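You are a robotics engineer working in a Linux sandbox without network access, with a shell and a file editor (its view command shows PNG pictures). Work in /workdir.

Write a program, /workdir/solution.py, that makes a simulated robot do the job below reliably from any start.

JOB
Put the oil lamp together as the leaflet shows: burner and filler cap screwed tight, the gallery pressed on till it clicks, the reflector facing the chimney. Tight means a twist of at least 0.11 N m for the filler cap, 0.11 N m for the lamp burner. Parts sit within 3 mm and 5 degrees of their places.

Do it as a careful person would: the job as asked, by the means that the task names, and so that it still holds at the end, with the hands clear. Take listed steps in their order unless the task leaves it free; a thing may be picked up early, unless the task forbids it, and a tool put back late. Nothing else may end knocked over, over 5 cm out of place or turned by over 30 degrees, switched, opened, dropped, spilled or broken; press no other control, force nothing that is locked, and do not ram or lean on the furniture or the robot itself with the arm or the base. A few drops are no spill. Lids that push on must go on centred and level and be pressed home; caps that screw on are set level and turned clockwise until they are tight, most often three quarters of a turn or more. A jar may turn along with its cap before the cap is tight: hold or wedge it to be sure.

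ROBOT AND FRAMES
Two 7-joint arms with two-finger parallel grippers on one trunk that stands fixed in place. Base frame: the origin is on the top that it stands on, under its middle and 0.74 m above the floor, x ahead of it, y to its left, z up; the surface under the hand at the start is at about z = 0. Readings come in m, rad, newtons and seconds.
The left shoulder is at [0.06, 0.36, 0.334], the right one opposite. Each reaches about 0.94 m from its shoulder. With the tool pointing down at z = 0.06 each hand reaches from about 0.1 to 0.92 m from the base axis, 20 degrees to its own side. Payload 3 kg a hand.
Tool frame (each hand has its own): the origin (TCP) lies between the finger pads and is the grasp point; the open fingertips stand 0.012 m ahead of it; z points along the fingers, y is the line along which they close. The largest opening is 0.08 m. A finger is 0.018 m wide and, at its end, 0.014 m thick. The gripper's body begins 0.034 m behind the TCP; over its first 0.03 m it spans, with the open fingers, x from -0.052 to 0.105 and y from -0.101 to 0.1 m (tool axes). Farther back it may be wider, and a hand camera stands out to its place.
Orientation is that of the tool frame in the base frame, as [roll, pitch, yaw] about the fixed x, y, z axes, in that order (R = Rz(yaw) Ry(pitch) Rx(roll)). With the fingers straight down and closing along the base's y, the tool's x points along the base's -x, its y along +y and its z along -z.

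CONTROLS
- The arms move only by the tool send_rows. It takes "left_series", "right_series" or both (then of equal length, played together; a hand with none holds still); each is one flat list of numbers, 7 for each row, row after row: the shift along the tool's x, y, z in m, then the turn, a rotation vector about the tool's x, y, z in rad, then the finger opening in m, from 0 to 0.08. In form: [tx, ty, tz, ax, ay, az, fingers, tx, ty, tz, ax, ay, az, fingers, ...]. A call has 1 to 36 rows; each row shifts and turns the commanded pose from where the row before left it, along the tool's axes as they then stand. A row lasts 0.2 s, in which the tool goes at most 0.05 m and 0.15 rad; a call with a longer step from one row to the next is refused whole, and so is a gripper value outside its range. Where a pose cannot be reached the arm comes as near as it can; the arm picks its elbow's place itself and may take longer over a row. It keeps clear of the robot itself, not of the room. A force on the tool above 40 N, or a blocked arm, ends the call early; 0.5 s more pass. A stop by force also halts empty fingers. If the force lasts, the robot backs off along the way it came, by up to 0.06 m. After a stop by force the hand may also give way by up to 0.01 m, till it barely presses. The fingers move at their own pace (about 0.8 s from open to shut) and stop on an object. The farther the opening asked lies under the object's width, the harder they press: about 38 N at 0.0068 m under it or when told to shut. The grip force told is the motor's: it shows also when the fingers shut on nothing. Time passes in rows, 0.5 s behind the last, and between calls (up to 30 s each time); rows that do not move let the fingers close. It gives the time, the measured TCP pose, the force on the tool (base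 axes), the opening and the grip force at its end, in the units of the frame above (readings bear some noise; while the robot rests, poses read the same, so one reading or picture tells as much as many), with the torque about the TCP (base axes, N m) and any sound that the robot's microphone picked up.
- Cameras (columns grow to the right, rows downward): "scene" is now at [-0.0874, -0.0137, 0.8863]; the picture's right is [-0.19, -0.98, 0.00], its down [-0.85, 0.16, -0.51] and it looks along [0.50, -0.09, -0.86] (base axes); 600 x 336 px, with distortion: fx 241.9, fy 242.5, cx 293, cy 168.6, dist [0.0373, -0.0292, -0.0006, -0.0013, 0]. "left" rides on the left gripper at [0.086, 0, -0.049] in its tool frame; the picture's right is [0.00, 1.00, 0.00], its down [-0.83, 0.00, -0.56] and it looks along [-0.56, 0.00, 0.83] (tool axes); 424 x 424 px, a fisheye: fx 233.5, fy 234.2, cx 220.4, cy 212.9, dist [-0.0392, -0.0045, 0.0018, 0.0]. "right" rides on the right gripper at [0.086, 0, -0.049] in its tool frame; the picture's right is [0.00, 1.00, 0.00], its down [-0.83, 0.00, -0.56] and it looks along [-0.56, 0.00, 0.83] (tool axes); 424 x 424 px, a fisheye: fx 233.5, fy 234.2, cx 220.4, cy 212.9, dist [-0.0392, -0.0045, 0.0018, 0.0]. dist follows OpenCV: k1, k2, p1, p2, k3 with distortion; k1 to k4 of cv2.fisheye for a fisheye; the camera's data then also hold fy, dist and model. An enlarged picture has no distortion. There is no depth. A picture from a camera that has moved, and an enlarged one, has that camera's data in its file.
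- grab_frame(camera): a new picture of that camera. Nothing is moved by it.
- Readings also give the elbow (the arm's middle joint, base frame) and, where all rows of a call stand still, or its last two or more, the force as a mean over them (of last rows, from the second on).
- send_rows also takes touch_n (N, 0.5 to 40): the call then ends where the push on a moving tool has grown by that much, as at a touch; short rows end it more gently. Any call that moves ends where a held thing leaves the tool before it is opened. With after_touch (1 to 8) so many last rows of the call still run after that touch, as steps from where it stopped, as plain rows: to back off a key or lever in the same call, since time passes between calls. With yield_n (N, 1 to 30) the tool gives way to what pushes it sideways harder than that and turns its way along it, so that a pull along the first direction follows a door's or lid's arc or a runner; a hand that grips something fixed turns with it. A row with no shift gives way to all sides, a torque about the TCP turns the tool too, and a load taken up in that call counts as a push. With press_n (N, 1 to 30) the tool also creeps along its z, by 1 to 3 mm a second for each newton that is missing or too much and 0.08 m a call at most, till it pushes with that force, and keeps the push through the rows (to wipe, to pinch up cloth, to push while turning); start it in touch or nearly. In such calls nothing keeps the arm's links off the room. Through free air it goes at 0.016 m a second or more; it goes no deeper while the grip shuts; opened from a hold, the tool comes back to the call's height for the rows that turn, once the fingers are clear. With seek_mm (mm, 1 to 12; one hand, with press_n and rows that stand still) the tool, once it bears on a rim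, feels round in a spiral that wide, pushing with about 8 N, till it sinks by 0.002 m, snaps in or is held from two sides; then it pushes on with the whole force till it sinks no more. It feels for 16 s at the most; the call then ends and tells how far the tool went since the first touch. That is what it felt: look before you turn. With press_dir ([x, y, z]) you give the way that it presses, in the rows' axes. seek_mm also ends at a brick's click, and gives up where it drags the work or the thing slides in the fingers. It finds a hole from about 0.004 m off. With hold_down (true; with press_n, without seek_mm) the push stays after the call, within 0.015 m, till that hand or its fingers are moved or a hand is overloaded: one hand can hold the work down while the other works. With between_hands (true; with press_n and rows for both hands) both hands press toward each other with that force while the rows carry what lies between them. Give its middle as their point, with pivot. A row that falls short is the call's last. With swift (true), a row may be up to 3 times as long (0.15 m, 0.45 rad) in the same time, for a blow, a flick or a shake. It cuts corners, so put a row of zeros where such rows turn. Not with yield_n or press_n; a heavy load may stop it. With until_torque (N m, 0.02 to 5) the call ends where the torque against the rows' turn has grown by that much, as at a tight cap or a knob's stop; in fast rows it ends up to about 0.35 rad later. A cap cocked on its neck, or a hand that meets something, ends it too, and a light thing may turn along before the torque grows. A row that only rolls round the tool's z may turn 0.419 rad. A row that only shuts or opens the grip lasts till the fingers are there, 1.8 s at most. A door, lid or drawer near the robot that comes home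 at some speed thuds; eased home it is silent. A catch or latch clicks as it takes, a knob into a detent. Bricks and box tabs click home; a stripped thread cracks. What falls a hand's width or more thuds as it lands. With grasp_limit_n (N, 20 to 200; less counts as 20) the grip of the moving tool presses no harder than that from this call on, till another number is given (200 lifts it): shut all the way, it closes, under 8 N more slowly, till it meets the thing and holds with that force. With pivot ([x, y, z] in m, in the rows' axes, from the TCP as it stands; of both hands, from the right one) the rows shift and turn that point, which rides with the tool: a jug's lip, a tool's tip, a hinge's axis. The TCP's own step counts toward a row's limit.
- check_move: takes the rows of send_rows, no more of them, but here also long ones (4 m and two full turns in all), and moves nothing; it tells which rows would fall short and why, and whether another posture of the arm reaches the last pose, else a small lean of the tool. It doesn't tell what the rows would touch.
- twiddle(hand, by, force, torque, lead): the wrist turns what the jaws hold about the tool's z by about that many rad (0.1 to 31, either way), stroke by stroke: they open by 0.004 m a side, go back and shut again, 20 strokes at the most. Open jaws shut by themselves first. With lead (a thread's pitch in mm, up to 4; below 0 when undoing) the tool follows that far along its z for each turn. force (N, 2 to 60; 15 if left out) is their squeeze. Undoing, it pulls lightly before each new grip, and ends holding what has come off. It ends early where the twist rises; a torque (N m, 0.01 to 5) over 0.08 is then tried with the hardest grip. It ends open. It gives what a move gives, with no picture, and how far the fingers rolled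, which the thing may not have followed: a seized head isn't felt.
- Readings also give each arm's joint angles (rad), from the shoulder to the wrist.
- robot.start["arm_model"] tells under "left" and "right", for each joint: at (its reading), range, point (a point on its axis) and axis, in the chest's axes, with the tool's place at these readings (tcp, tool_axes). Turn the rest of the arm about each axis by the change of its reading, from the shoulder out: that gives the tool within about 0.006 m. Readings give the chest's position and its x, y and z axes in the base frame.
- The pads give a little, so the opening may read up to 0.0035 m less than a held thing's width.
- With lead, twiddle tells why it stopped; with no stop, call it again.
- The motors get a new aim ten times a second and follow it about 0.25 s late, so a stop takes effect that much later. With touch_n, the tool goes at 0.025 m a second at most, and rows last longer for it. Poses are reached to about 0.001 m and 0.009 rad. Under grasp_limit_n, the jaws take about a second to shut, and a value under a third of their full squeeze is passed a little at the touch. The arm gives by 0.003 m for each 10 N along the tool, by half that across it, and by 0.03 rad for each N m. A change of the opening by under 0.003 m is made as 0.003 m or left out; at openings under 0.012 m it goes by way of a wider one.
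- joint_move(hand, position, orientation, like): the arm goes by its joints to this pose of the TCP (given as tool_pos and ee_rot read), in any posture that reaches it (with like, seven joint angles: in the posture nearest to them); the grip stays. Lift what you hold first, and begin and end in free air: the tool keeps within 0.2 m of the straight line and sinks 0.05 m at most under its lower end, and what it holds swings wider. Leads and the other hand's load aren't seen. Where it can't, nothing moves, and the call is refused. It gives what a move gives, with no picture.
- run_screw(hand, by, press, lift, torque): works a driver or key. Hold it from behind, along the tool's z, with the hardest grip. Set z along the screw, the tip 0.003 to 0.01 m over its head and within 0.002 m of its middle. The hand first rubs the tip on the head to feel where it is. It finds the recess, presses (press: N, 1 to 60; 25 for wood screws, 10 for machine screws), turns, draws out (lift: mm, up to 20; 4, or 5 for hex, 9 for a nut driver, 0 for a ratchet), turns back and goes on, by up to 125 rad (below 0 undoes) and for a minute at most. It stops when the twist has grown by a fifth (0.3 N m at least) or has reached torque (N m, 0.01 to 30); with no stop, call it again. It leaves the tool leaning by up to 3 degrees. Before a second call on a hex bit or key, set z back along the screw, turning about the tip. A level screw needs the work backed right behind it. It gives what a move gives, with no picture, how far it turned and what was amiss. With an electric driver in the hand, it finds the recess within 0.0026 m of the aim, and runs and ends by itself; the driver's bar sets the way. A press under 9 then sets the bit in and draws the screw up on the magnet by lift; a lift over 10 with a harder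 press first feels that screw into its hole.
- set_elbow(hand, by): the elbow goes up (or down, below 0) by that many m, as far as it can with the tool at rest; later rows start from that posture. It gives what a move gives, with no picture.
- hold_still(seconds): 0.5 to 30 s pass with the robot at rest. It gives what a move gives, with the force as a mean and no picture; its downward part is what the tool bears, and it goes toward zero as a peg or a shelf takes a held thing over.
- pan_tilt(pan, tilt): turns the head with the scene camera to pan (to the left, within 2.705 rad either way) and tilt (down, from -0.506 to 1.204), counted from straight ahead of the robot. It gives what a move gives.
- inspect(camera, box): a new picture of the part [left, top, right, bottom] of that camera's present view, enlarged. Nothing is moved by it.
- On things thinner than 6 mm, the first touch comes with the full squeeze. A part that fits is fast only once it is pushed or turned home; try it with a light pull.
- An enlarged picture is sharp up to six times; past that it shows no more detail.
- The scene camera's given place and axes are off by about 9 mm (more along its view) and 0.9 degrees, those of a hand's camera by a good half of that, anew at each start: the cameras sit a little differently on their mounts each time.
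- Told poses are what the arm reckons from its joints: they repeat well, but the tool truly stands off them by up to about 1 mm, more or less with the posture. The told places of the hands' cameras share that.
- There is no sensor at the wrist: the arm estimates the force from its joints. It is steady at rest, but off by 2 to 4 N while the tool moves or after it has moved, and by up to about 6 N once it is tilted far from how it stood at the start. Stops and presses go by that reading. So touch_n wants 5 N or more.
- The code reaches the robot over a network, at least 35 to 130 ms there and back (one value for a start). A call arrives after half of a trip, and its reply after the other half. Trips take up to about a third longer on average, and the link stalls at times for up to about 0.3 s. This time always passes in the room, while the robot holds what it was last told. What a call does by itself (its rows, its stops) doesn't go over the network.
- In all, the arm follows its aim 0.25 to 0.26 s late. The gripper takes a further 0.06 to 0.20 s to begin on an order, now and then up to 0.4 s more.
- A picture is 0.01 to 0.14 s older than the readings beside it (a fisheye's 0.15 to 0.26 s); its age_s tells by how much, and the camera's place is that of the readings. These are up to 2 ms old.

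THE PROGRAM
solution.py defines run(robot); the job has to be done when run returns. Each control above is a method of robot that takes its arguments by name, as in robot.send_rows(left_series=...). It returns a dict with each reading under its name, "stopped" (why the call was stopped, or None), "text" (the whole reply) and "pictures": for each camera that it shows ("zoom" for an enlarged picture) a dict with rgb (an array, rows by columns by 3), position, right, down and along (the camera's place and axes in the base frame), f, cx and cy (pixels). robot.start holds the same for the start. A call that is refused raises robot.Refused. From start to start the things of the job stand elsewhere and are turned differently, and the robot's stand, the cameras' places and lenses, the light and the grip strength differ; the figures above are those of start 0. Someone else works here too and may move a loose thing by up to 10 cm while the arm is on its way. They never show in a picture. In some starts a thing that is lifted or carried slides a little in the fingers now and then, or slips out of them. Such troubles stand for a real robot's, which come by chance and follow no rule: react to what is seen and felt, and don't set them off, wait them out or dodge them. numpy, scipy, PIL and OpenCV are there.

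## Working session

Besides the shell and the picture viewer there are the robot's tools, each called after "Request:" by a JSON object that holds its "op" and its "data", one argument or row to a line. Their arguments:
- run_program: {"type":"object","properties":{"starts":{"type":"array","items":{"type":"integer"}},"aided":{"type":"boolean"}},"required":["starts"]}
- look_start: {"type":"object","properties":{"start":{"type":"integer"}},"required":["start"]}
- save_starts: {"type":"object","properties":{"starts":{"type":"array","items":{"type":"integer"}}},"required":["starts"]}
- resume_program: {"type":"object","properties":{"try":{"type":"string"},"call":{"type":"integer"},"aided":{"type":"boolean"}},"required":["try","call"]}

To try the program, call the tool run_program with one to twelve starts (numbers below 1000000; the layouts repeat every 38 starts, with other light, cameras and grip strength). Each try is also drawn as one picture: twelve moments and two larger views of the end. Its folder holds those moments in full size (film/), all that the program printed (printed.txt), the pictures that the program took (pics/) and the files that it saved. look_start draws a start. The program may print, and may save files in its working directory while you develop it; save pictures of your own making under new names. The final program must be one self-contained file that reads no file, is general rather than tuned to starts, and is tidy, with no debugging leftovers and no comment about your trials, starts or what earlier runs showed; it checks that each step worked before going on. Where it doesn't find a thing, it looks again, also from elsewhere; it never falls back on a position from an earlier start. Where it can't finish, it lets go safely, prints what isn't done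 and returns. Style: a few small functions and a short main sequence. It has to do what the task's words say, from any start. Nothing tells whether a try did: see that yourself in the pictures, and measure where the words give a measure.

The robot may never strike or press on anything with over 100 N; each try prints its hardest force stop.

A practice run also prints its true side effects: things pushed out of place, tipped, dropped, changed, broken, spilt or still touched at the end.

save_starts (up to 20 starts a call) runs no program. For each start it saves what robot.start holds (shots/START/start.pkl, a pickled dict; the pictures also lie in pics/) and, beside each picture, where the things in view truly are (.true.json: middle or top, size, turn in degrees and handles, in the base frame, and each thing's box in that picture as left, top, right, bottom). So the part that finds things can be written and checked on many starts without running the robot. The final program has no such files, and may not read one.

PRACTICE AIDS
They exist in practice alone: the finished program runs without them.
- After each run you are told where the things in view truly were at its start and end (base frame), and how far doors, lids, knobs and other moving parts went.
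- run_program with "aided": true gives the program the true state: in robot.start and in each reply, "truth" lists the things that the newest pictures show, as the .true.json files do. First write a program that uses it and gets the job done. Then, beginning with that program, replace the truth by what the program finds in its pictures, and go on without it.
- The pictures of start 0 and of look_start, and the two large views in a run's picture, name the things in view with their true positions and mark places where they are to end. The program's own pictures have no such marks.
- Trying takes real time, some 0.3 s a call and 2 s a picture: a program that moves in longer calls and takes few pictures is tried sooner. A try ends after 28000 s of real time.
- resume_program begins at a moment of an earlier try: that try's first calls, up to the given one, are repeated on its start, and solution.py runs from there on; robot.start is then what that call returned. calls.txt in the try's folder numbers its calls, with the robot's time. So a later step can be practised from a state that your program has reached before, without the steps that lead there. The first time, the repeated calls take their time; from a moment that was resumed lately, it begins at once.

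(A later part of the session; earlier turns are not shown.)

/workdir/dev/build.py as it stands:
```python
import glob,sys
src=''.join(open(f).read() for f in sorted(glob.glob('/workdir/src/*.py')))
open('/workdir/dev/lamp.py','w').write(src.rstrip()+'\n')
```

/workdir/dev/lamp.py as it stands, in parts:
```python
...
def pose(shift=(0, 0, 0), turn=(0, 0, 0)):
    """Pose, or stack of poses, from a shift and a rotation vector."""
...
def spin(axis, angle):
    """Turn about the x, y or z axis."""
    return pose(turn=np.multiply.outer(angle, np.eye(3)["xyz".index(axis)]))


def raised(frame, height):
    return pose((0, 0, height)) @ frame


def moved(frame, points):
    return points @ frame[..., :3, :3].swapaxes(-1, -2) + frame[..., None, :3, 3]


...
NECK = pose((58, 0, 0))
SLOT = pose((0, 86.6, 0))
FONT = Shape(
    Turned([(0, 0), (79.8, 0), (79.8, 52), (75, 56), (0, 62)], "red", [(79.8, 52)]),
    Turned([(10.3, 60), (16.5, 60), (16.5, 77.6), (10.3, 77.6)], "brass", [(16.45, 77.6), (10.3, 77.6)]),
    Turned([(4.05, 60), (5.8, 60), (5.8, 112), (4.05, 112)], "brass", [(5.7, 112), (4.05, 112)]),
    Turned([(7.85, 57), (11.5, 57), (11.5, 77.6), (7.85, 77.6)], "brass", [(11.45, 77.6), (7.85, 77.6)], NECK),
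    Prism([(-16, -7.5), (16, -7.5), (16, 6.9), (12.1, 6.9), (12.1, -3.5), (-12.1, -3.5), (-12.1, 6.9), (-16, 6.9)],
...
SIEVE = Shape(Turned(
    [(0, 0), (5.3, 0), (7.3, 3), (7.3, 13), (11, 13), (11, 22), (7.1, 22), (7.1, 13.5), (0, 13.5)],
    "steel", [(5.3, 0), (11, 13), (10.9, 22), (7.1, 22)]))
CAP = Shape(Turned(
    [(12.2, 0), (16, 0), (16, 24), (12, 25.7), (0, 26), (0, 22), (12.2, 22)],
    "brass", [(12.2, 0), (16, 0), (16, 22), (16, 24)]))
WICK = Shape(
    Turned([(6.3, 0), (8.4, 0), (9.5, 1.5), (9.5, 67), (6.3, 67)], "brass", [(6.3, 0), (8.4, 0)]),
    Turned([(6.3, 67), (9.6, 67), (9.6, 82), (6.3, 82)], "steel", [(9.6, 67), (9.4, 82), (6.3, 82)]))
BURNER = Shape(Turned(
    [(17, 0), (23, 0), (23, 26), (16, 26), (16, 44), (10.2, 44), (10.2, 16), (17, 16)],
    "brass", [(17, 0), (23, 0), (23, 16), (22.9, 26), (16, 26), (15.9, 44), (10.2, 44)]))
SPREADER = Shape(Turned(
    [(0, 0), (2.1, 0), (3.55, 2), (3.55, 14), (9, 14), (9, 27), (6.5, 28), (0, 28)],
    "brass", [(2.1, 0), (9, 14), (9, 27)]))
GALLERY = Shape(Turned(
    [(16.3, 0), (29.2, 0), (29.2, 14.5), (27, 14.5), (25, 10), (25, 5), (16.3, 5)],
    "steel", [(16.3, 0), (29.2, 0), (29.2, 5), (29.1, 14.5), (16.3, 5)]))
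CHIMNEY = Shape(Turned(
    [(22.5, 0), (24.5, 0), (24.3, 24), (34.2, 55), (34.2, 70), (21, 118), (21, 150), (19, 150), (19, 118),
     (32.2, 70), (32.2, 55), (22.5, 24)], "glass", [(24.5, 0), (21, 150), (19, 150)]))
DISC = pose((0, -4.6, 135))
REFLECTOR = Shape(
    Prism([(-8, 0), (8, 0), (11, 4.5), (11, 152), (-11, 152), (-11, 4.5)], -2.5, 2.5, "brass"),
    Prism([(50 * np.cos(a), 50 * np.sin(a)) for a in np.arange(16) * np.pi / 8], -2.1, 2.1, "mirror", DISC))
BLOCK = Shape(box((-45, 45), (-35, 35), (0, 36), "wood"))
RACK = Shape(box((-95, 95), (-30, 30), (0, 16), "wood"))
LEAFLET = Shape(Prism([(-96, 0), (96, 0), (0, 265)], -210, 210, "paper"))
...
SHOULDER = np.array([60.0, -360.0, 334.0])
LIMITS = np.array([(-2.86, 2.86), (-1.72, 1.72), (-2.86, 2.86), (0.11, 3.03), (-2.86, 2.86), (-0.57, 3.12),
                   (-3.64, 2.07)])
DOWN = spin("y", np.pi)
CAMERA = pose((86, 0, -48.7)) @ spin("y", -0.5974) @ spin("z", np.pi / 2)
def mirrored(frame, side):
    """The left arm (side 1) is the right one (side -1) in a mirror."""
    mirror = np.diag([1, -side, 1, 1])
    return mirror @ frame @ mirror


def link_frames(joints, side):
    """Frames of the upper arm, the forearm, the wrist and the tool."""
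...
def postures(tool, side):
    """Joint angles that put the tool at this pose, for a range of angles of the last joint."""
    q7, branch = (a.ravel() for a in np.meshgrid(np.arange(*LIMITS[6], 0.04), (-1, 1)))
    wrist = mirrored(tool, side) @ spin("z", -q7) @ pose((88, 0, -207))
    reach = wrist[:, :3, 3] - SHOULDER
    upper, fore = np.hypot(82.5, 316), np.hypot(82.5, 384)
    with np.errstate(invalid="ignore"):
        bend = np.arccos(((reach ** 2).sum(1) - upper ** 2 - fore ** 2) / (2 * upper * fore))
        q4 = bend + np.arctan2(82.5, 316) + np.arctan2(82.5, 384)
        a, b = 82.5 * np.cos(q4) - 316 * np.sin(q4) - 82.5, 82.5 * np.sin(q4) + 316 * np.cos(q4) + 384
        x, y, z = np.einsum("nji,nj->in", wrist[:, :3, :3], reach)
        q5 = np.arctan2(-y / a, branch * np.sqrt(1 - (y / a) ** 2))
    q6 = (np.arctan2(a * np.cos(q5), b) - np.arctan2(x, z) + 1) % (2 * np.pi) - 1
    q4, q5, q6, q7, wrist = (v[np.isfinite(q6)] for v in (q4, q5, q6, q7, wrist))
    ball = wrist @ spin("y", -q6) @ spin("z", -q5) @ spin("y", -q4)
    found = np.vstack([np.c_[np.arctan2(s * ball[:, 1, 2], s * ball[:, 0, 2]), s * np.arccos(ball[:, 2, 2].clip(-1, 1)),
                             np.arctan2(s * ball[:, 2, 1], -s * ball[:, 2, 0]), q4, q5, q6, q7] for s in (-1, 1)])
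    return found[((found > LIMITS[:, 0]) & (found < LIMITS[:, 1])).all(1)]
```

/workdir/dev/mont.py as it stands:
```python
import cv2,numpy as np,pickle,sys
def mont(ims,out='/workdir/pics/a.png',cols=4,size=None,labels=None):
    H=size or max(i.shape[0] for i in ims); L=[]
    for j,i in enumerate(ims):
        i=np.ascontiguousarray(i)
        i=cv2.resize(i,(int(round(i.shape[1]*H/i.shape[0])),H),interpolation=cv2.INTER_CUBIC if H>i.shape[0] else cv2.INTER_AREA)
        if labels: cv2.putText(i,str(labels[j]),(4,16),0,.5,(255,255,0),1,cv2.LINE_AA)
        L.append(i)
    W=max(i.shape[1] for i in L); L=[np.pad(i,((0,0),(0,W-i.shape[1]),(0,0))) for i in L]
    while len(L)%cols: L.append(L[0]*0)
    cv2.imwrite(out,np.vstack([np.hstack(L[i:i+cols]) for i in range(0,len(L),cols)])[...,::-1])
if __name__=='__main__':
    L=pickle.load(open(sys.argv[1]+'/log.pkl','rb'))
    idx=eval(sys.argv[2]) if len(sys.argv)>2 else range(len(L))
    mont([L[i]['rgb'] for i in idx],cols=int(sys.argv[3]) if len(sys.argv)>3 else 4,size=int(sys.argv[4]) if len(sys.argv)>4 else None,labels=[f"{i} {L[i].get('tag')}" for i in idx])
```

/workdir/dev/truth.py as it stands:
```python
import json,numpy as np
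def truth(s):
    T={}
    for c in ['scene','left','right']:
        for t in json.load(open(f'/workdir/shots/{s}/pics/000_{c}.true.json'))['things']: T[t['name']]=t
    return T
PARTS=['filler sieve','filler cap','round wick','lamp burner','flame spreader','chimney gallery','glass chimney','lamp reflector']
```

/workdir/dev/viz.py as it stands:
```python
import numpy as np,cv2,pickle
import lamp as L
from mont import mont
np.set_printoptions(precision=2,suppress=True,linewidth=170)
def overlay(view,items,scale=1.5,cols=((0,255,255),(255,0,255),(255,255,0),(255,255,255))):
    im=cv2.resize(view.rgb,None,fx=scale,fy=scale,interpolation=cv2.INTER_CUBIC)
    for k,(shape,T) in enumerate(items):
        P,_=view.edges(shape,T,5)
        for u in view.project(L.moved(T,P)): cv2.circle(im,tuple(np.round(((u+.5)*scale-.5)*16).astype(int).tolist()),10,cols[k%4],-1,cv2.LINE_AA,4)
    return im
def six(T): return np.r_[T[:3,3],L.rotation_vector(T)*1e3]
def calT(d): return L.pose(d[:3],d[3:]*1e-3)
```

View /workdir/pics/a.png

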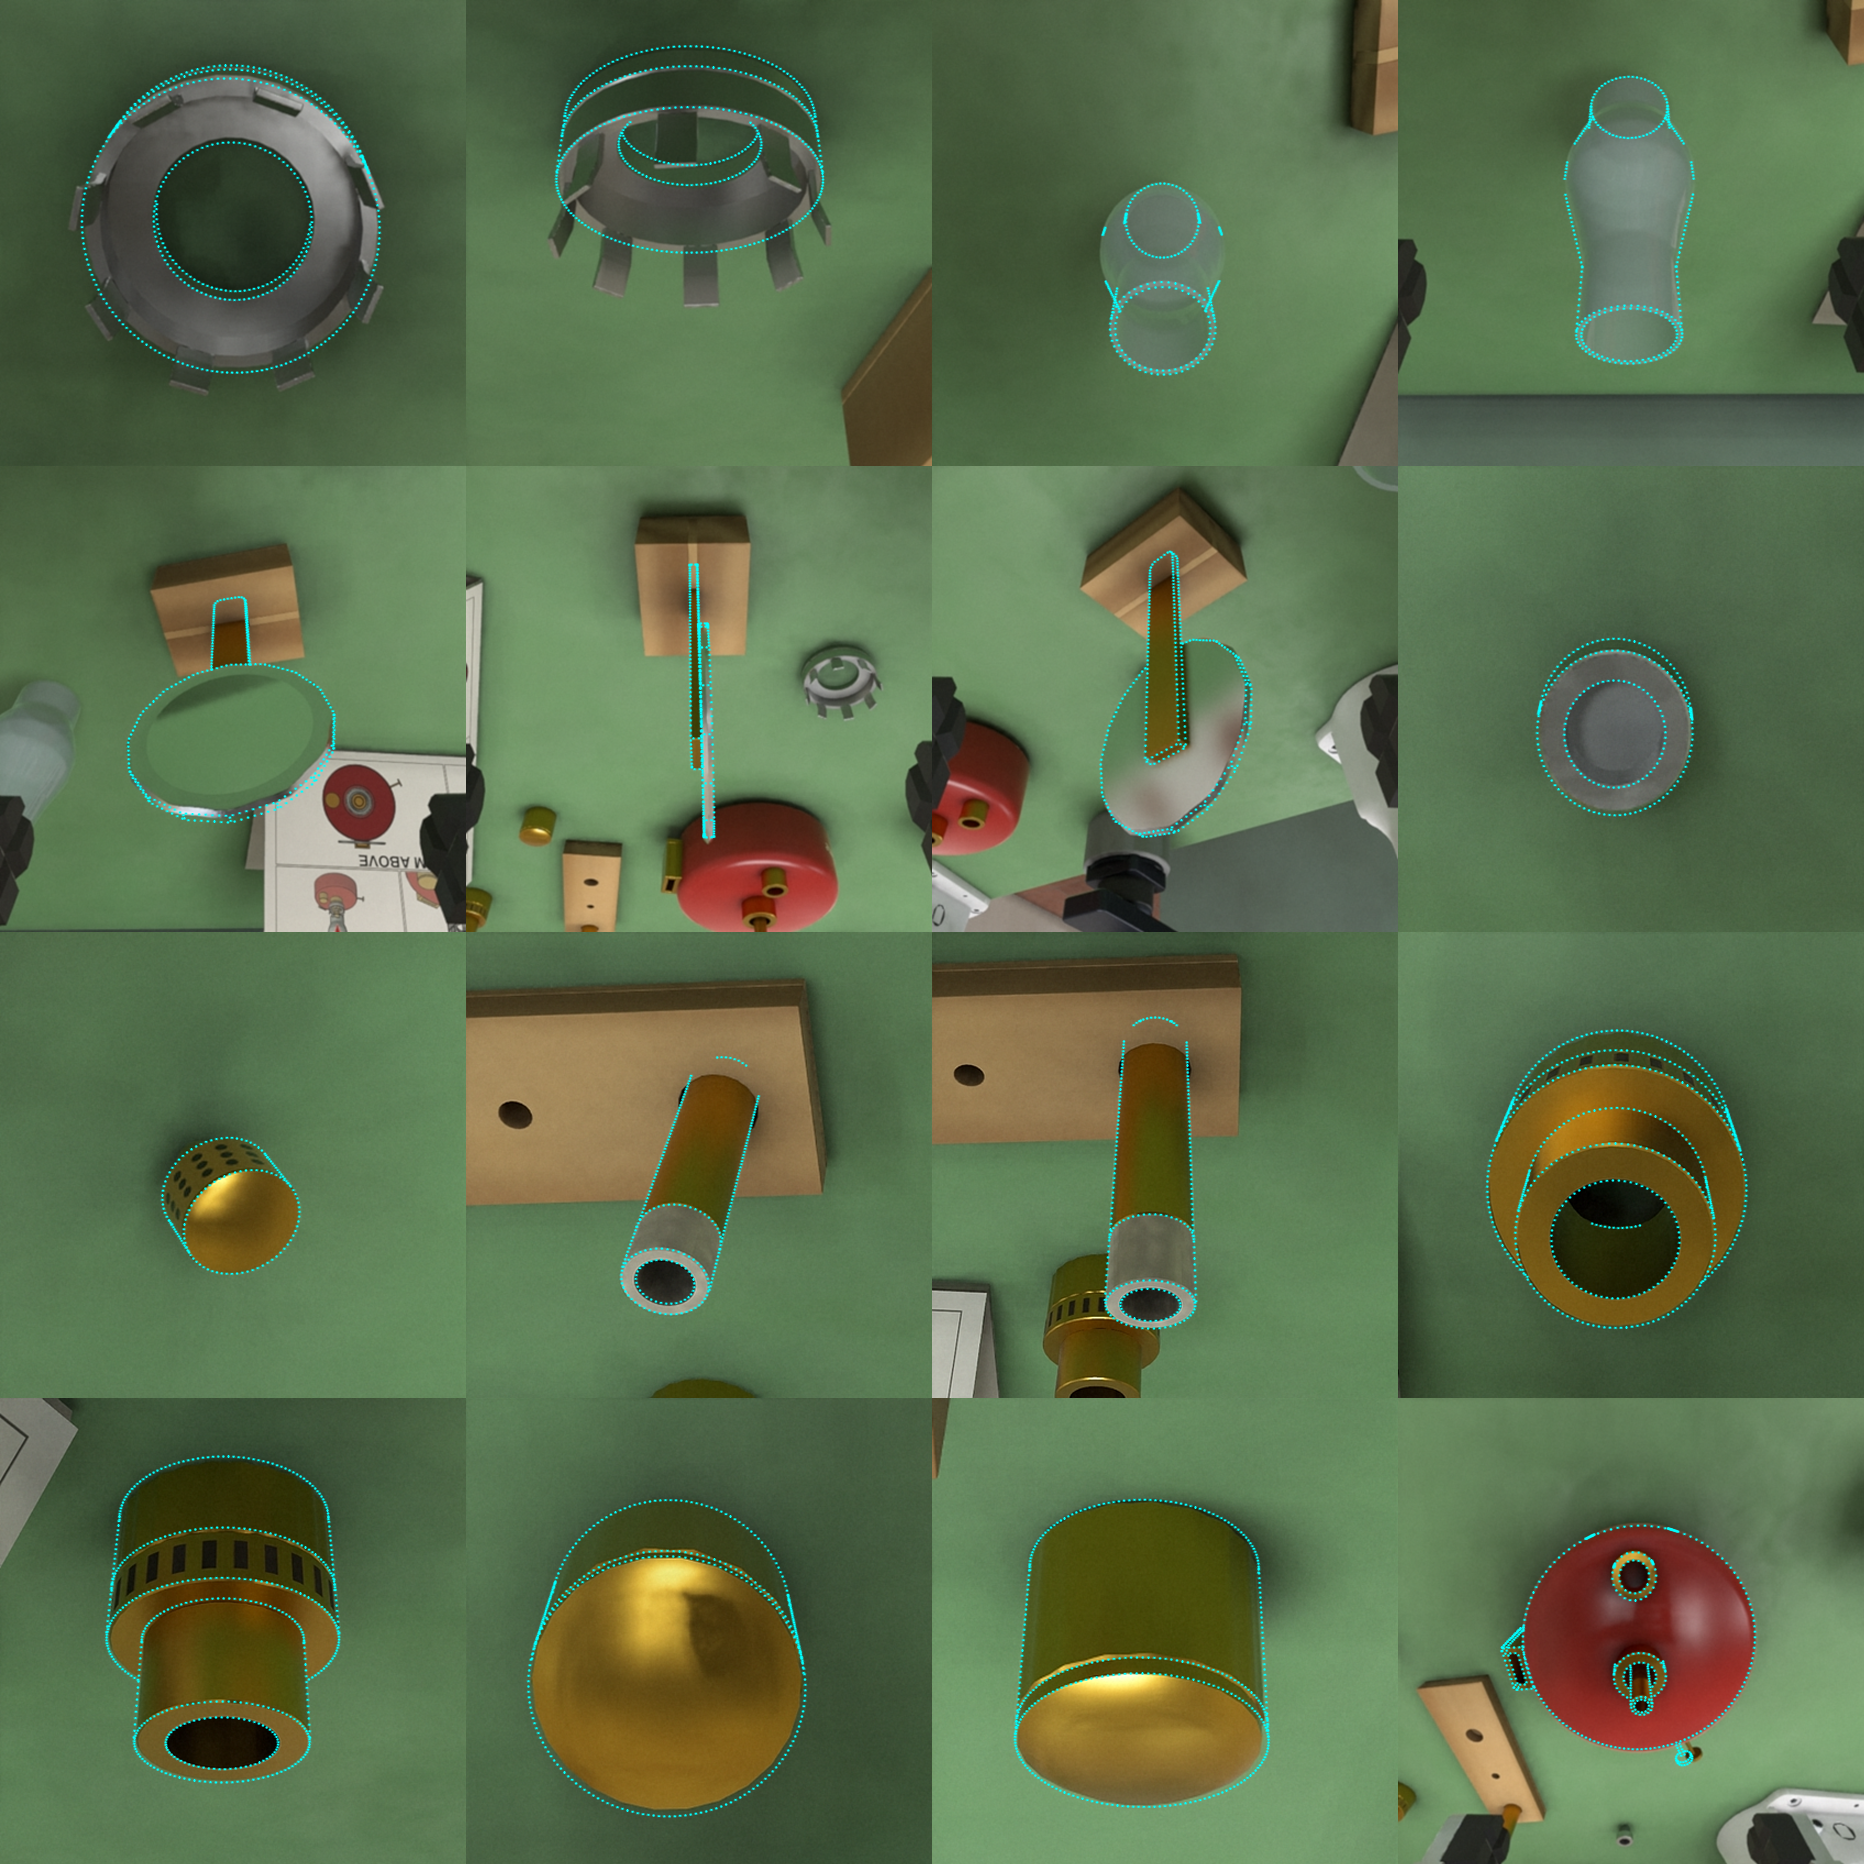

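```bash
cd /workdir && python3 - <<'EOF'
s=open('src/d_arm.py').read()
s=s.replace('''    q7, branch = (a.ravel() for a in np.meshgrid(np.arange(*LIMITS[6], 0.04), (-1, 1)))
    wrist = mirrored(tool, side) @ spin("z", -q7) @ pose((88, 0, -207))
''','''    tool = mirrored(tool, side)
    x, y, _ = moved(inv(tool), SHOULDER)[0]
    q7 = (np.linspace(0, 2 * np.pi, 200, endpoint=False) - np.arctan2(y, x) + 4) % (2 * np.pi) - 4
    q7, branch = (a.ravel() for a in np.meshgrid(q7, (-1, 1)))
    wrist = tool @ spin("z", -q7) @ pose((88, 0, -207))
''')
s+='''def strain(joints):
    """How awkward a posture is: twisted, or near the joints' limits."""
    room = np.minimum(joints - LIMITS[:, 0], LIMITS[:, 1] - joints)
    return (joints - EASY) ** 2 @ (0.05, 0.02, 0.3, 0.02, 0.3, 0.02, 0.03) + (0.3 * np.exp(-room / 0.1) * 10).sum(-1)


def nearest_posture(tool, side, like=None):
    """The easiest posture for this pose, near `like` if that is given; None if out of reach."""
    found = postures(tool, side)
    if len(found):
        return found[np.argmin(strain(found) + (0 if like is None else 3 * ((found - like) ** 2).sum(1)))]


# ---------------------------------------------------------------- keeping clear

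UPPER, FORE, WRIST, TOOL = range(4)
ARM_BOXES = [
    (UPPER, (0, 0, 230), (82, 0, 316), 70), (FORE, (0, -35, 0), (0, 35, 0), 70), (FORE, (-82, 0, 60), (-82, 0, 384), 62),
    (WRIST, (0, -65, 0), (0, 65, 0), 58), (WRIST, (-88, 0, -35), (-88, 0, 60), 52),
    (TOOL, (-32, -101, -105), (32, 101, -34), 0), (TOOL, (-54, -20, -100), (112, 20, -39), 0)]
FIXTURES = [
    ((-65, 0, 0), (23, 0, 0), 46), ((-65, 0, 55), (23, 0, 55), 46), ((-10, 0, 90), (-90, 0, 900), 32),
    *[((60, y, 0), (60, y, 334), 72) for y in (-360, 360)], *[((-60, y, 0), (50, y, 0), 100) for y in (-360, 360)]]


def finger_boxes(narrow, wide):
    """Rounded boxes (link, low corner, high corner, radius) that hold the fingers between two openings."""
    return [(TOOL, (-x, min(ys), z[0]), (x, max(ys), z[1]), 0)
            for x, thick, z in ((9, 15, (-8, 12)), (11, 27, (-34, -8))) for sign in (-1, 1)
            for ys in [(sign * narrow / 2, sign * (wide / 2 + thick))]]


def balls(points, radius=0):
    return np.c_[points, np.full(len(points), radius)]


def rod(a, b, radius):
    return balls(np.linspace(a, b, int(norm(np.subtract(a, b)) / 25) + 2), radius)


def arm_balls(joints, side):
    frames = link_frames(joints, side)
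    hand = [(TOOL, (0, -70, -60), (0, 70, -60), 55), (TOOL, (-20, 0, -70), (85, 0, -70), 45),
            (TOOL, (0, -40, -15), (0, 40, -15), 32), (UPPER, (0, 0, 0), (0, 0, 230), 70)]
    return np.vstack([rod(*moved(frames[link], np.array([a, b])), r) for link, a, b, r in ARM_BOXES[:5] + hand])


def gap(frames, boxes, obstacles):
    """Least distance of the boxes from the obstacles (x, y, z, radius), the table and the walls, per posture."""
    gaps = []
    for link, low, high, radius in boxes:
        frame = frames[link] if np.isscalar(link) else frames[TOOL] @ link
        middle, half = np.add(high, low) / 2, np.subtract(high, low) / 2
        centre = moved(frame, middle[None])
        x, y, z = (centre[:, 0] * (-1, 1, 1) - abs(frame[:, :3, :3]) @ half - radius).T
        gaps += [z, x + 800, 780 - abs(centre[:, 0, 1]) - norm(half) - radius]
        apart = np.sqrt(((obstacles[:, :3] - centre) ** 2).sum(-1)).min(0) - obstacles[:, 3]
        near = obstacles[apart < norm(half) + radius + 60]
        outside = np.maximum(abs((near[:, :3] - centre) @ frame[:, :3, :3]) - half, 0)
        gaps.append((norm(outside, axis=-1) - near[:, 3] - radius).min(1, initial=60))
    return np.min(gaps, axis=0)


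'''
s=s.replace('DOWN = spin','EASY = np.array([0.4, 0.2, 0, 2.0, 0, 0.9, -0.6])\nDOWN = spin')
s=s.replace("(0.3 * np.exp(-room / 0.1) * 10)","(3 * np.exp(-room / 0.1))")
open('src/d_arm.py','w').write(s)
EOF
cat > src/e_parts.py <<'EOF'
# ---------------------------------------------------------------- the parts

@dataclass(eq=False)
class Part:
    """`seat` is its place on the font, which it nears from `entry` above. The fingers take it where it is
    `width` wide and stay above its height `floor`."""
    name: str
    shape: Shape
    seat: np.ndarray
    entry: float
    width: float
    floor: float
    fastening: str = ""

    def grip(self, tilt):
        """Pose of the tool in the part's frame when it leans by `tilt` about the line between the pads."""
        lean = spin("y", tilt)
        if self.shape is REFLECTOR:
            return DISC @ lean @ pose((0, 0, 41)) @ DOWN
        return raised(lean, self.floor + 9 * (np.cos(tilt) + abs(np.sin(tilt)))) @ pose((0, 0, 3)) @ DOWN

    def turns(self):
        """The turns about its axis that leave it looking the same."""
        return spin("z", np.zeros(1) if self.shape is REFLECTOR else np.arange(24) * np.pi / 12)


PARTS = [
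    Part("filler sieve", SIEVE, raised(NECK, 64.6), 13, 22, 14),
    Part("filler cap", CAP, raised(NECK, 62), 25, 32, 10, "screw"),
    Part("wick", WICK, pose((0, 0, 30)), 82, 19, 64),
    Part("burner", BURNER, pose((0, 0, 62)), 50, 32, 27.5, "screw"),
    Part("flame spreader", SPREADER, pose((0, 0, 98)), 14, 18, 15.5),
    Part("gallery", GALLERY, pose((0, 0, 88)), 38, 58, 2.5, "click"),
    Part("chimney", CHIMNEY, pose((0, 0, 93)), 33, 42, 126),
    Part("reflector", REFLECTOR, raised(SLOT, 8), 44, 4.4, 0)]


EOF
python3 dev/build.py; cd dev; cat > t4.py <<'EOF'
from viz import *
from truth import truth
from lamp import *
import time,sys
NAMES={'filler sieve':SIEVE,'filler cap':CAP,'round wick':WICK,'lamp burner':BURNER,'flame spreader':SPREADER,'chimney gallery':GALLERY,'glass chimney':CHIMNEY,'lamp reflector':REFLECTOR,'oil lamp font':FONT,'slotted block':BLOCK,'lamp parts rack':RACK,'lamp leaflet':LEAFLET}
def places(T):
    W={}
    for n,sh in NAMES.items():
        if n not in T: continue
        t=T[n]; g=pose([*np.array(t['centre'][:2])*1e3,t['foot_top_z'][0]*1e3],[0,0,np.radians(t['yaw'])])
        if sh is FONT: g=g@pose([10.6,-7.3,0])
        if sh is REFLECTOR: g=g@pose([0,2.2,0])
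        if sh is LEAFLET: g=g@spin('z',np.pi/2)
        W[sh]=g
    return W
if __name__=='__main__':
  print({n:len(s.surface) for n,s in NAMES.items()})
  FIX=np.vstack([rod(*f) for f in FIXTURES])
  def best(side,tools,lift,boxes,obs):
    out=[]
    for T in tools:
        lo=nearest_posture(T,side)
        if lo is None: continue
        hi=nearest_posture(raised(T,lift),side,lo)
        if hi is None or abs(hi-lo).max()>.8: continue
        Q=np.linspace(lo,hi,4); F=link_frames(Q,side)
        g=gap(F,ARM_BOXES,obs).min(); gf=gap(F,boxes,obs).min()
        if g>3 and gf>0.5: out.append((max(strain(lo),strain(hi))+3*np.exp(-g/8),g,gf))
    return (min(out),len(out)) if out else None
  for s in eval(sys.argv[1]):
    W=places(truth(s)); line=f'{s:2d} '; t0=time.time()
    for p in PARTS:
        if p.shape not in W: line+=' ?  |'; continue
        obs=np.vstack([FIX]+[balls(moved(T,sh.surface)) for sh,T in W.items() if sh is not p.shape])
        fb=finger_boxes(p.width,min(80,p.width+22)); fb2=finger_boxes(p.width,p.width+8); seat=W[FONT]@p.seat; res=None
        for tilts in ([(1.05,-1.05),(.8,-.8),(1.3,-1.3)] if p.shape is REFLECTOR else [(0,),(.3,-.3),(.6,-.6),(.9,-.9)]):
            opts=[]
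            for tilt in tilts:
              for side in(-1,1):
                G=p.grip(tilt); Gs=np.array([G,G@spin('z',np.pi)]) if p.shape is REFLECTOR else [G]
                for k,G in enumerate(Gs):
                    a=best(side,W[p.shape]@p.turns()@G,60,fb,obs); b=a and best(side,seat@p.turns()@G,p.entry+35,fb2,obs)
                    if b: opts.append((a[0][0]+b[0][0],side,tilt,k,a,b))
            if opts and (res is None or min(opts)[0]<res[0]-.5): res=min(opts)
            if res and res[0]<3: break
        line+=' NONE |' if res is None else f" {'RL'[res[1]>0]}{res[2] or ''}{'f'*res[3]} {res[0]:.1f} {res[4][1]}/{res[5][1]} |"
        W[p.shape]=seat
    print(line,round(time.time()-t0),flush=True)
EOF
export OMP_NUM_THREADS=1 OPENBLAS_NUM_THREADS=1; (python3 t4.py "range(0,19)" > /tmp/a.txt & python3 t4.py "range(19,38)" > /tmp/b.txt; wait); cat /tmp/a.txt /tmp/b.txt
```

```text
{'filler sieve': 260, 'filler cap': 346, 'round wick': 525, 'lamp burner': 553, 'flame spreader': 197, 'chimney gallery': 514, 'glass chimney': 1853, 'lamp reflector': 250, 'oil lamp font': 2997, 'slotted block': 516, 'lamp parts rack': 670, 'lamp leaflet': 7068}
 0  R 2.8 23/22 | L 0.8 24/22 | L 0.2 24/23 | L 0.3 24/23 | L 0.2 24/23 | L 0.9 24/23 | L0.3 0.4 5/22 | R1.05 1.3 1/1 | 13
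 1  R 0.6 22/24 | R 1.0 14/24 | R 0.3 21/22 | R-0.3 0.5 4/23 | R-0.3 0.5 5/23 | R 1.2 12/24 | L 0.2 16/24 | R1.05 2.4 1/1 | 15
 2  R 2.6 5/24 | L-0.3 1.3 4/14 | R 0.4 24/23 | L 0.2 18/24 | R 0.4 24/24 | L 1.1 10/24 | L 0.1 23/24 | R-0.8f 1.4 1/1 | 15
 3  R 1.9 5/23 | L 0.9 24/24 | R 0.6 22/24 | R0.3 0.8 5/22 | ?  | R 0.9 15/24 | L 0.1 10/24 | R-1.05f 0.4 1/1 | 12
 4  R 1.8 14/24 | L 1.6 9/24 | L 0.3 24/23 | R 0.4 24/22 | L 0.3 24/24 | L 1.9 3/24 | L 0.1 17/23 | R-0.8f 1.8 1/1 | 12
 5  L 0.4 9/24 | R 1.1 24/21 | L 0.6 22/24 | R 0.4 24/22 | R 0.3 22/24 | L 2.6 1/24 | L 0.1 23/24 | R-1.05f 0.5 1/1 | 10
 6  L 0.4 24/24 | L0.3 0.9 4/15 | R 0.4 23/24 | R 0.4 23/21 | R 0.3 17/24 | L 1.0 12/24 | L-0.3 0.4 3/22 | R1.05 2.7 1/1 | 14
 7  L 0.9 22/24 | L 0.8 16/24 | R 0.4 24/23 | R 0.6 22/22 | R 0.4 23/24 | L 1.0 11/24 | L0.3 0.9 3/22 | R0.8 5.0 1/1 | 12
 8  R 0.4 24/24 | L0.3 1.7 23/12 | R 0.3 23/24 | R 0.4 22/24 | R 1.5 10/24 | L 1.6 24/24 | L0.3 0.3 8/24 | R1.05 0.7 1/1 | 13
 9  L 1.2 22/24 | L 2.1 4/24 | L 0.2 23/24 | R 0.5 24/22 | R 1.6 7/24 | L 1.1 7/24 | L 0.5 19/24 | R-1.05f 0.5 1/1 | 10
10  R 0.9 5/12 | R0.6 1.0 7/2 | R 0.2 23/24 | R 0.4 24/22 | L-0.3 2.0 3/23 | L 1.8 9/24 | L 0.1 24/24 | R1.05 4.6 1/1 | 19
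11  R0.6 3.6 2/9 | R0.6 2.4 8/6 | L0.3 0.7 21/21 | L 0.4 24/23 | L 0.1 16/24 | L 0.9 24/23 | L 0.2 23/23 | R-1.05f 0.4 1/1 | 26
12  R 1.5 7/24 | L 0.9 14/24 | R 0.4 22/23 | R 1.2 23/21 | R 0.4 24/24 | R 1.9 6/24 | L-0.3 0.5 4/21 | R-0.8f 3.1 1/1 | 13
13  R 0.4 24/24 | R 1.0 12/24 | R 0.2 23/24 | L0.3 2.8 14/21 | L 0.1 24/24 | L 1.5 4/23 | L 0.1 21/24 | R1.05 0.8 1/1 | 12
14  L 0.4 24/22 | L0.3 0.3 9/13 | R 0.6 23/24 | R 0.7 24/23 | L 0.5 3/24 | L 2.7 1/24 | L 0.1 18/24 | R1.05 2.0 1/1 | 13
15  R 0.5 24/24 | R 0.9 23/24 | L 1.9 22/24 | R 1.1 8/22 | R0.6 1.6 2/21 | R 1.4 23/23 | L 0.9 23/24 | R1.05 1.1 1/1 | 13
16  L 2.1 22/24 | R0.3 1.2 2/15 | R-0.3 0.3 8/22 | R 0.3 18/24 | L 1.7 21/24 | R 1.3 23/24 | L 0.5 23/24 | R1.05 0.6 1/1 | 15
17  L0.3 2.3 9/19 | R 1.6 7/20 | R-0.3 0.3 8/20 | L 3.0 24/24 | L 2.7 18/24 | R 2.7 1/24 | L 1.6 23/24 | R-1.05f 0.3 1/1 | 13
18  R 0.7 12/24 | L 0.9 3/24 | L 1.0 22/24 | R 0.2 24/24 | R 0.1 23/24 | L 2.0 6/24 | L 0.1 23/24 | R1.05 1.7 1/1 | 10
{'filler sieve': 260, 'filler cap': 346, 'round wick': 525, 'lamp burner': 553, 'flame spreader': 197, 'chimney gallery': 514, 'glass chimney': 1853, 'lamp reflector': 250, 'oil lamp font': 2997, 'slotted block': 516, 'lamp parts rack': 670, 'lamp leaflet': 7068}
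19  ?  | L0.3 0.7 14/11 | R-0.3 0.8 1/22 | R 0.3 8/24 | L 2.0 9/24 | L 2.1 24/24 | L 0.6 22/24 | L1.05 0.5 1/1 | 11
20  L 0.5 24/24 | L 1.3 15/24 | L 0.2 24/23 | L 0.4 13/22 | L 0.2 24/24 | L 1.1 12/23 | L 0.1 23/23 | R1.05 0.5 1/1 | 13
21  L 1.4 12/23 | L 1.6 11/23 | L 2.6 24/23 | L0.3 1.7 15/23 | L 1.1 17/23 | L 1.0 24/23 | L 0.1 24/22 | R-1.05f 2.0 1/1 | 15
22  R 1.3 3/24 | R0.6 1.2 4/12 | R 0.2 24/24 | R 0.4 24/24 | L0.3 0.5 19/24 | L 2.1 3/24 | L 0.3 22/24 | L0.8 1.1 1/1 | 15
23  L-0.3 1.7 5/8 | L 0.8 24/11 | R 0.3 24/23 | L 0.2 24/24 | ?  | L 0.5 8/24 | L 0.1 21/24 | R1.05 1.1 1/1 | 12
24  ?  | R0.6 0.5 7/11 | R 0.2 23/22 | R 0.4 9/23 | R 0.2 24/24 | L0.3 1.0 7/22 | L 0.1 22/24 | R-0.8f 1.6 1/1 | 16
25  L 0.8 10/24 | R 2.8 9/22 | L 0.3 24/22 | R 0.9 24/23 | L 0.2 24/23 | L 1.7 4/23 | L 0.1 24/24 | R-1.05f 0.3 1/1 | 12
26  R 2.4 2/23 | R 0.9 21/23 | R-0.3 0.2 7/22 | R-0.3 0.8 2/22 | R 0.1 23/23 | R 1.6 6/23 | L0.3 1.3 24/13 | R-1.05f 0.9 1/1 | 15
27  L0.3 2.8 11/21 | L0.3 1.5 22/15 | R 2.1 23/24 | L 0.3 13/24 | L 0.3 14/24 | L 1.4 1/24 | L-0.3 1.2 2/20 | R-0.8f 2.8 1/1 | 17
28  R-0.3 1.7 2/20 | R 1.6 22/24 | L 1.8 24/24 | R 1.2 3/24 | L 1.3 11/24 | R 1.4 20/24 | L 0.8 24/24 | L1.05 0.5 1/1 | 11
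29  L0.3 2.4 13/21 | L 1.2 24/23 | L 0.2 24/24 | L 0.3 24/24 | L 0.6 23/24 | L 1.0 24/24 | L-0.3 2.2 1/22 | R-1.05f 0.6 1/1 | 17
30  R 0.7 22/24 | R 1.2 5/23 | R 0.2 24/23 | R 1.1 4/24 | R-0.3 0.3 7/22 | L 2.1 21/24 | R 0.4 24/23 | R-1.05f 0.5 1/1 | 12
31  L 1.6 3/24 | L 1.4 13/24 | L 0.6 23/24 | L 0.2 16/24 | R 1.3 24/24 | L 1.1 13/24 | L 1.5 2/23 | R1.05 1.2 1/1 | 11
32  R 0.4 24/24 | R 1.9 4/24 | R 0.2 23/24 | R 0.6 23/22 | R 0.2 12/24 | L 1.4 16/24 | L 0.1 24/23 | R1.05 0.6 1/1 | 10
33  L 0.6 24/22 | L 1.5 18/22 | R 1.5 24/24 | R 1.6 10/24 | L 0.1 24/24 | L 1.9 6/24 | R0.3 2.5 11/24 | R-0.8f 2.5 1/1 | 12
34  R 0.8 7/24 | L 0.9 24/24 | R 0.2 24/22 | R0.3 0.4 8/22 | R 0.1 24/24 | L 1.1 6/24 | L-0.3 0.3 9/18 | R-1.05f 0.5 1/1 | 12
35  R 0.4 24/24 | R0.3 0.4 7/15 | L 2.5 24/24 | R 0.3 24/24 | R 0.1 24/24 | L 1.0 9/24 | L 0.2 23/23 | R1.05 0.8 1/1 | 13
36  R0.3 0.3 11/21 | R 1.0 15/24 | R 0.2 23/24 | R-0.6 1.2 6/17 | L-0.3 1.7 5/24 | R 2.6 5/24 | L 2.9 3/24 | L-0.8f 2.4 1/1 | 19
37  R 1.2 2/24 | R 0.9 24/24 | R 0.2 23/24 | R 0.3 23/24 | R 0.1 24/24 | L 1.1 22/23 | L 0.2 23/24 | R1.05 0.7 1/1 | 10
```

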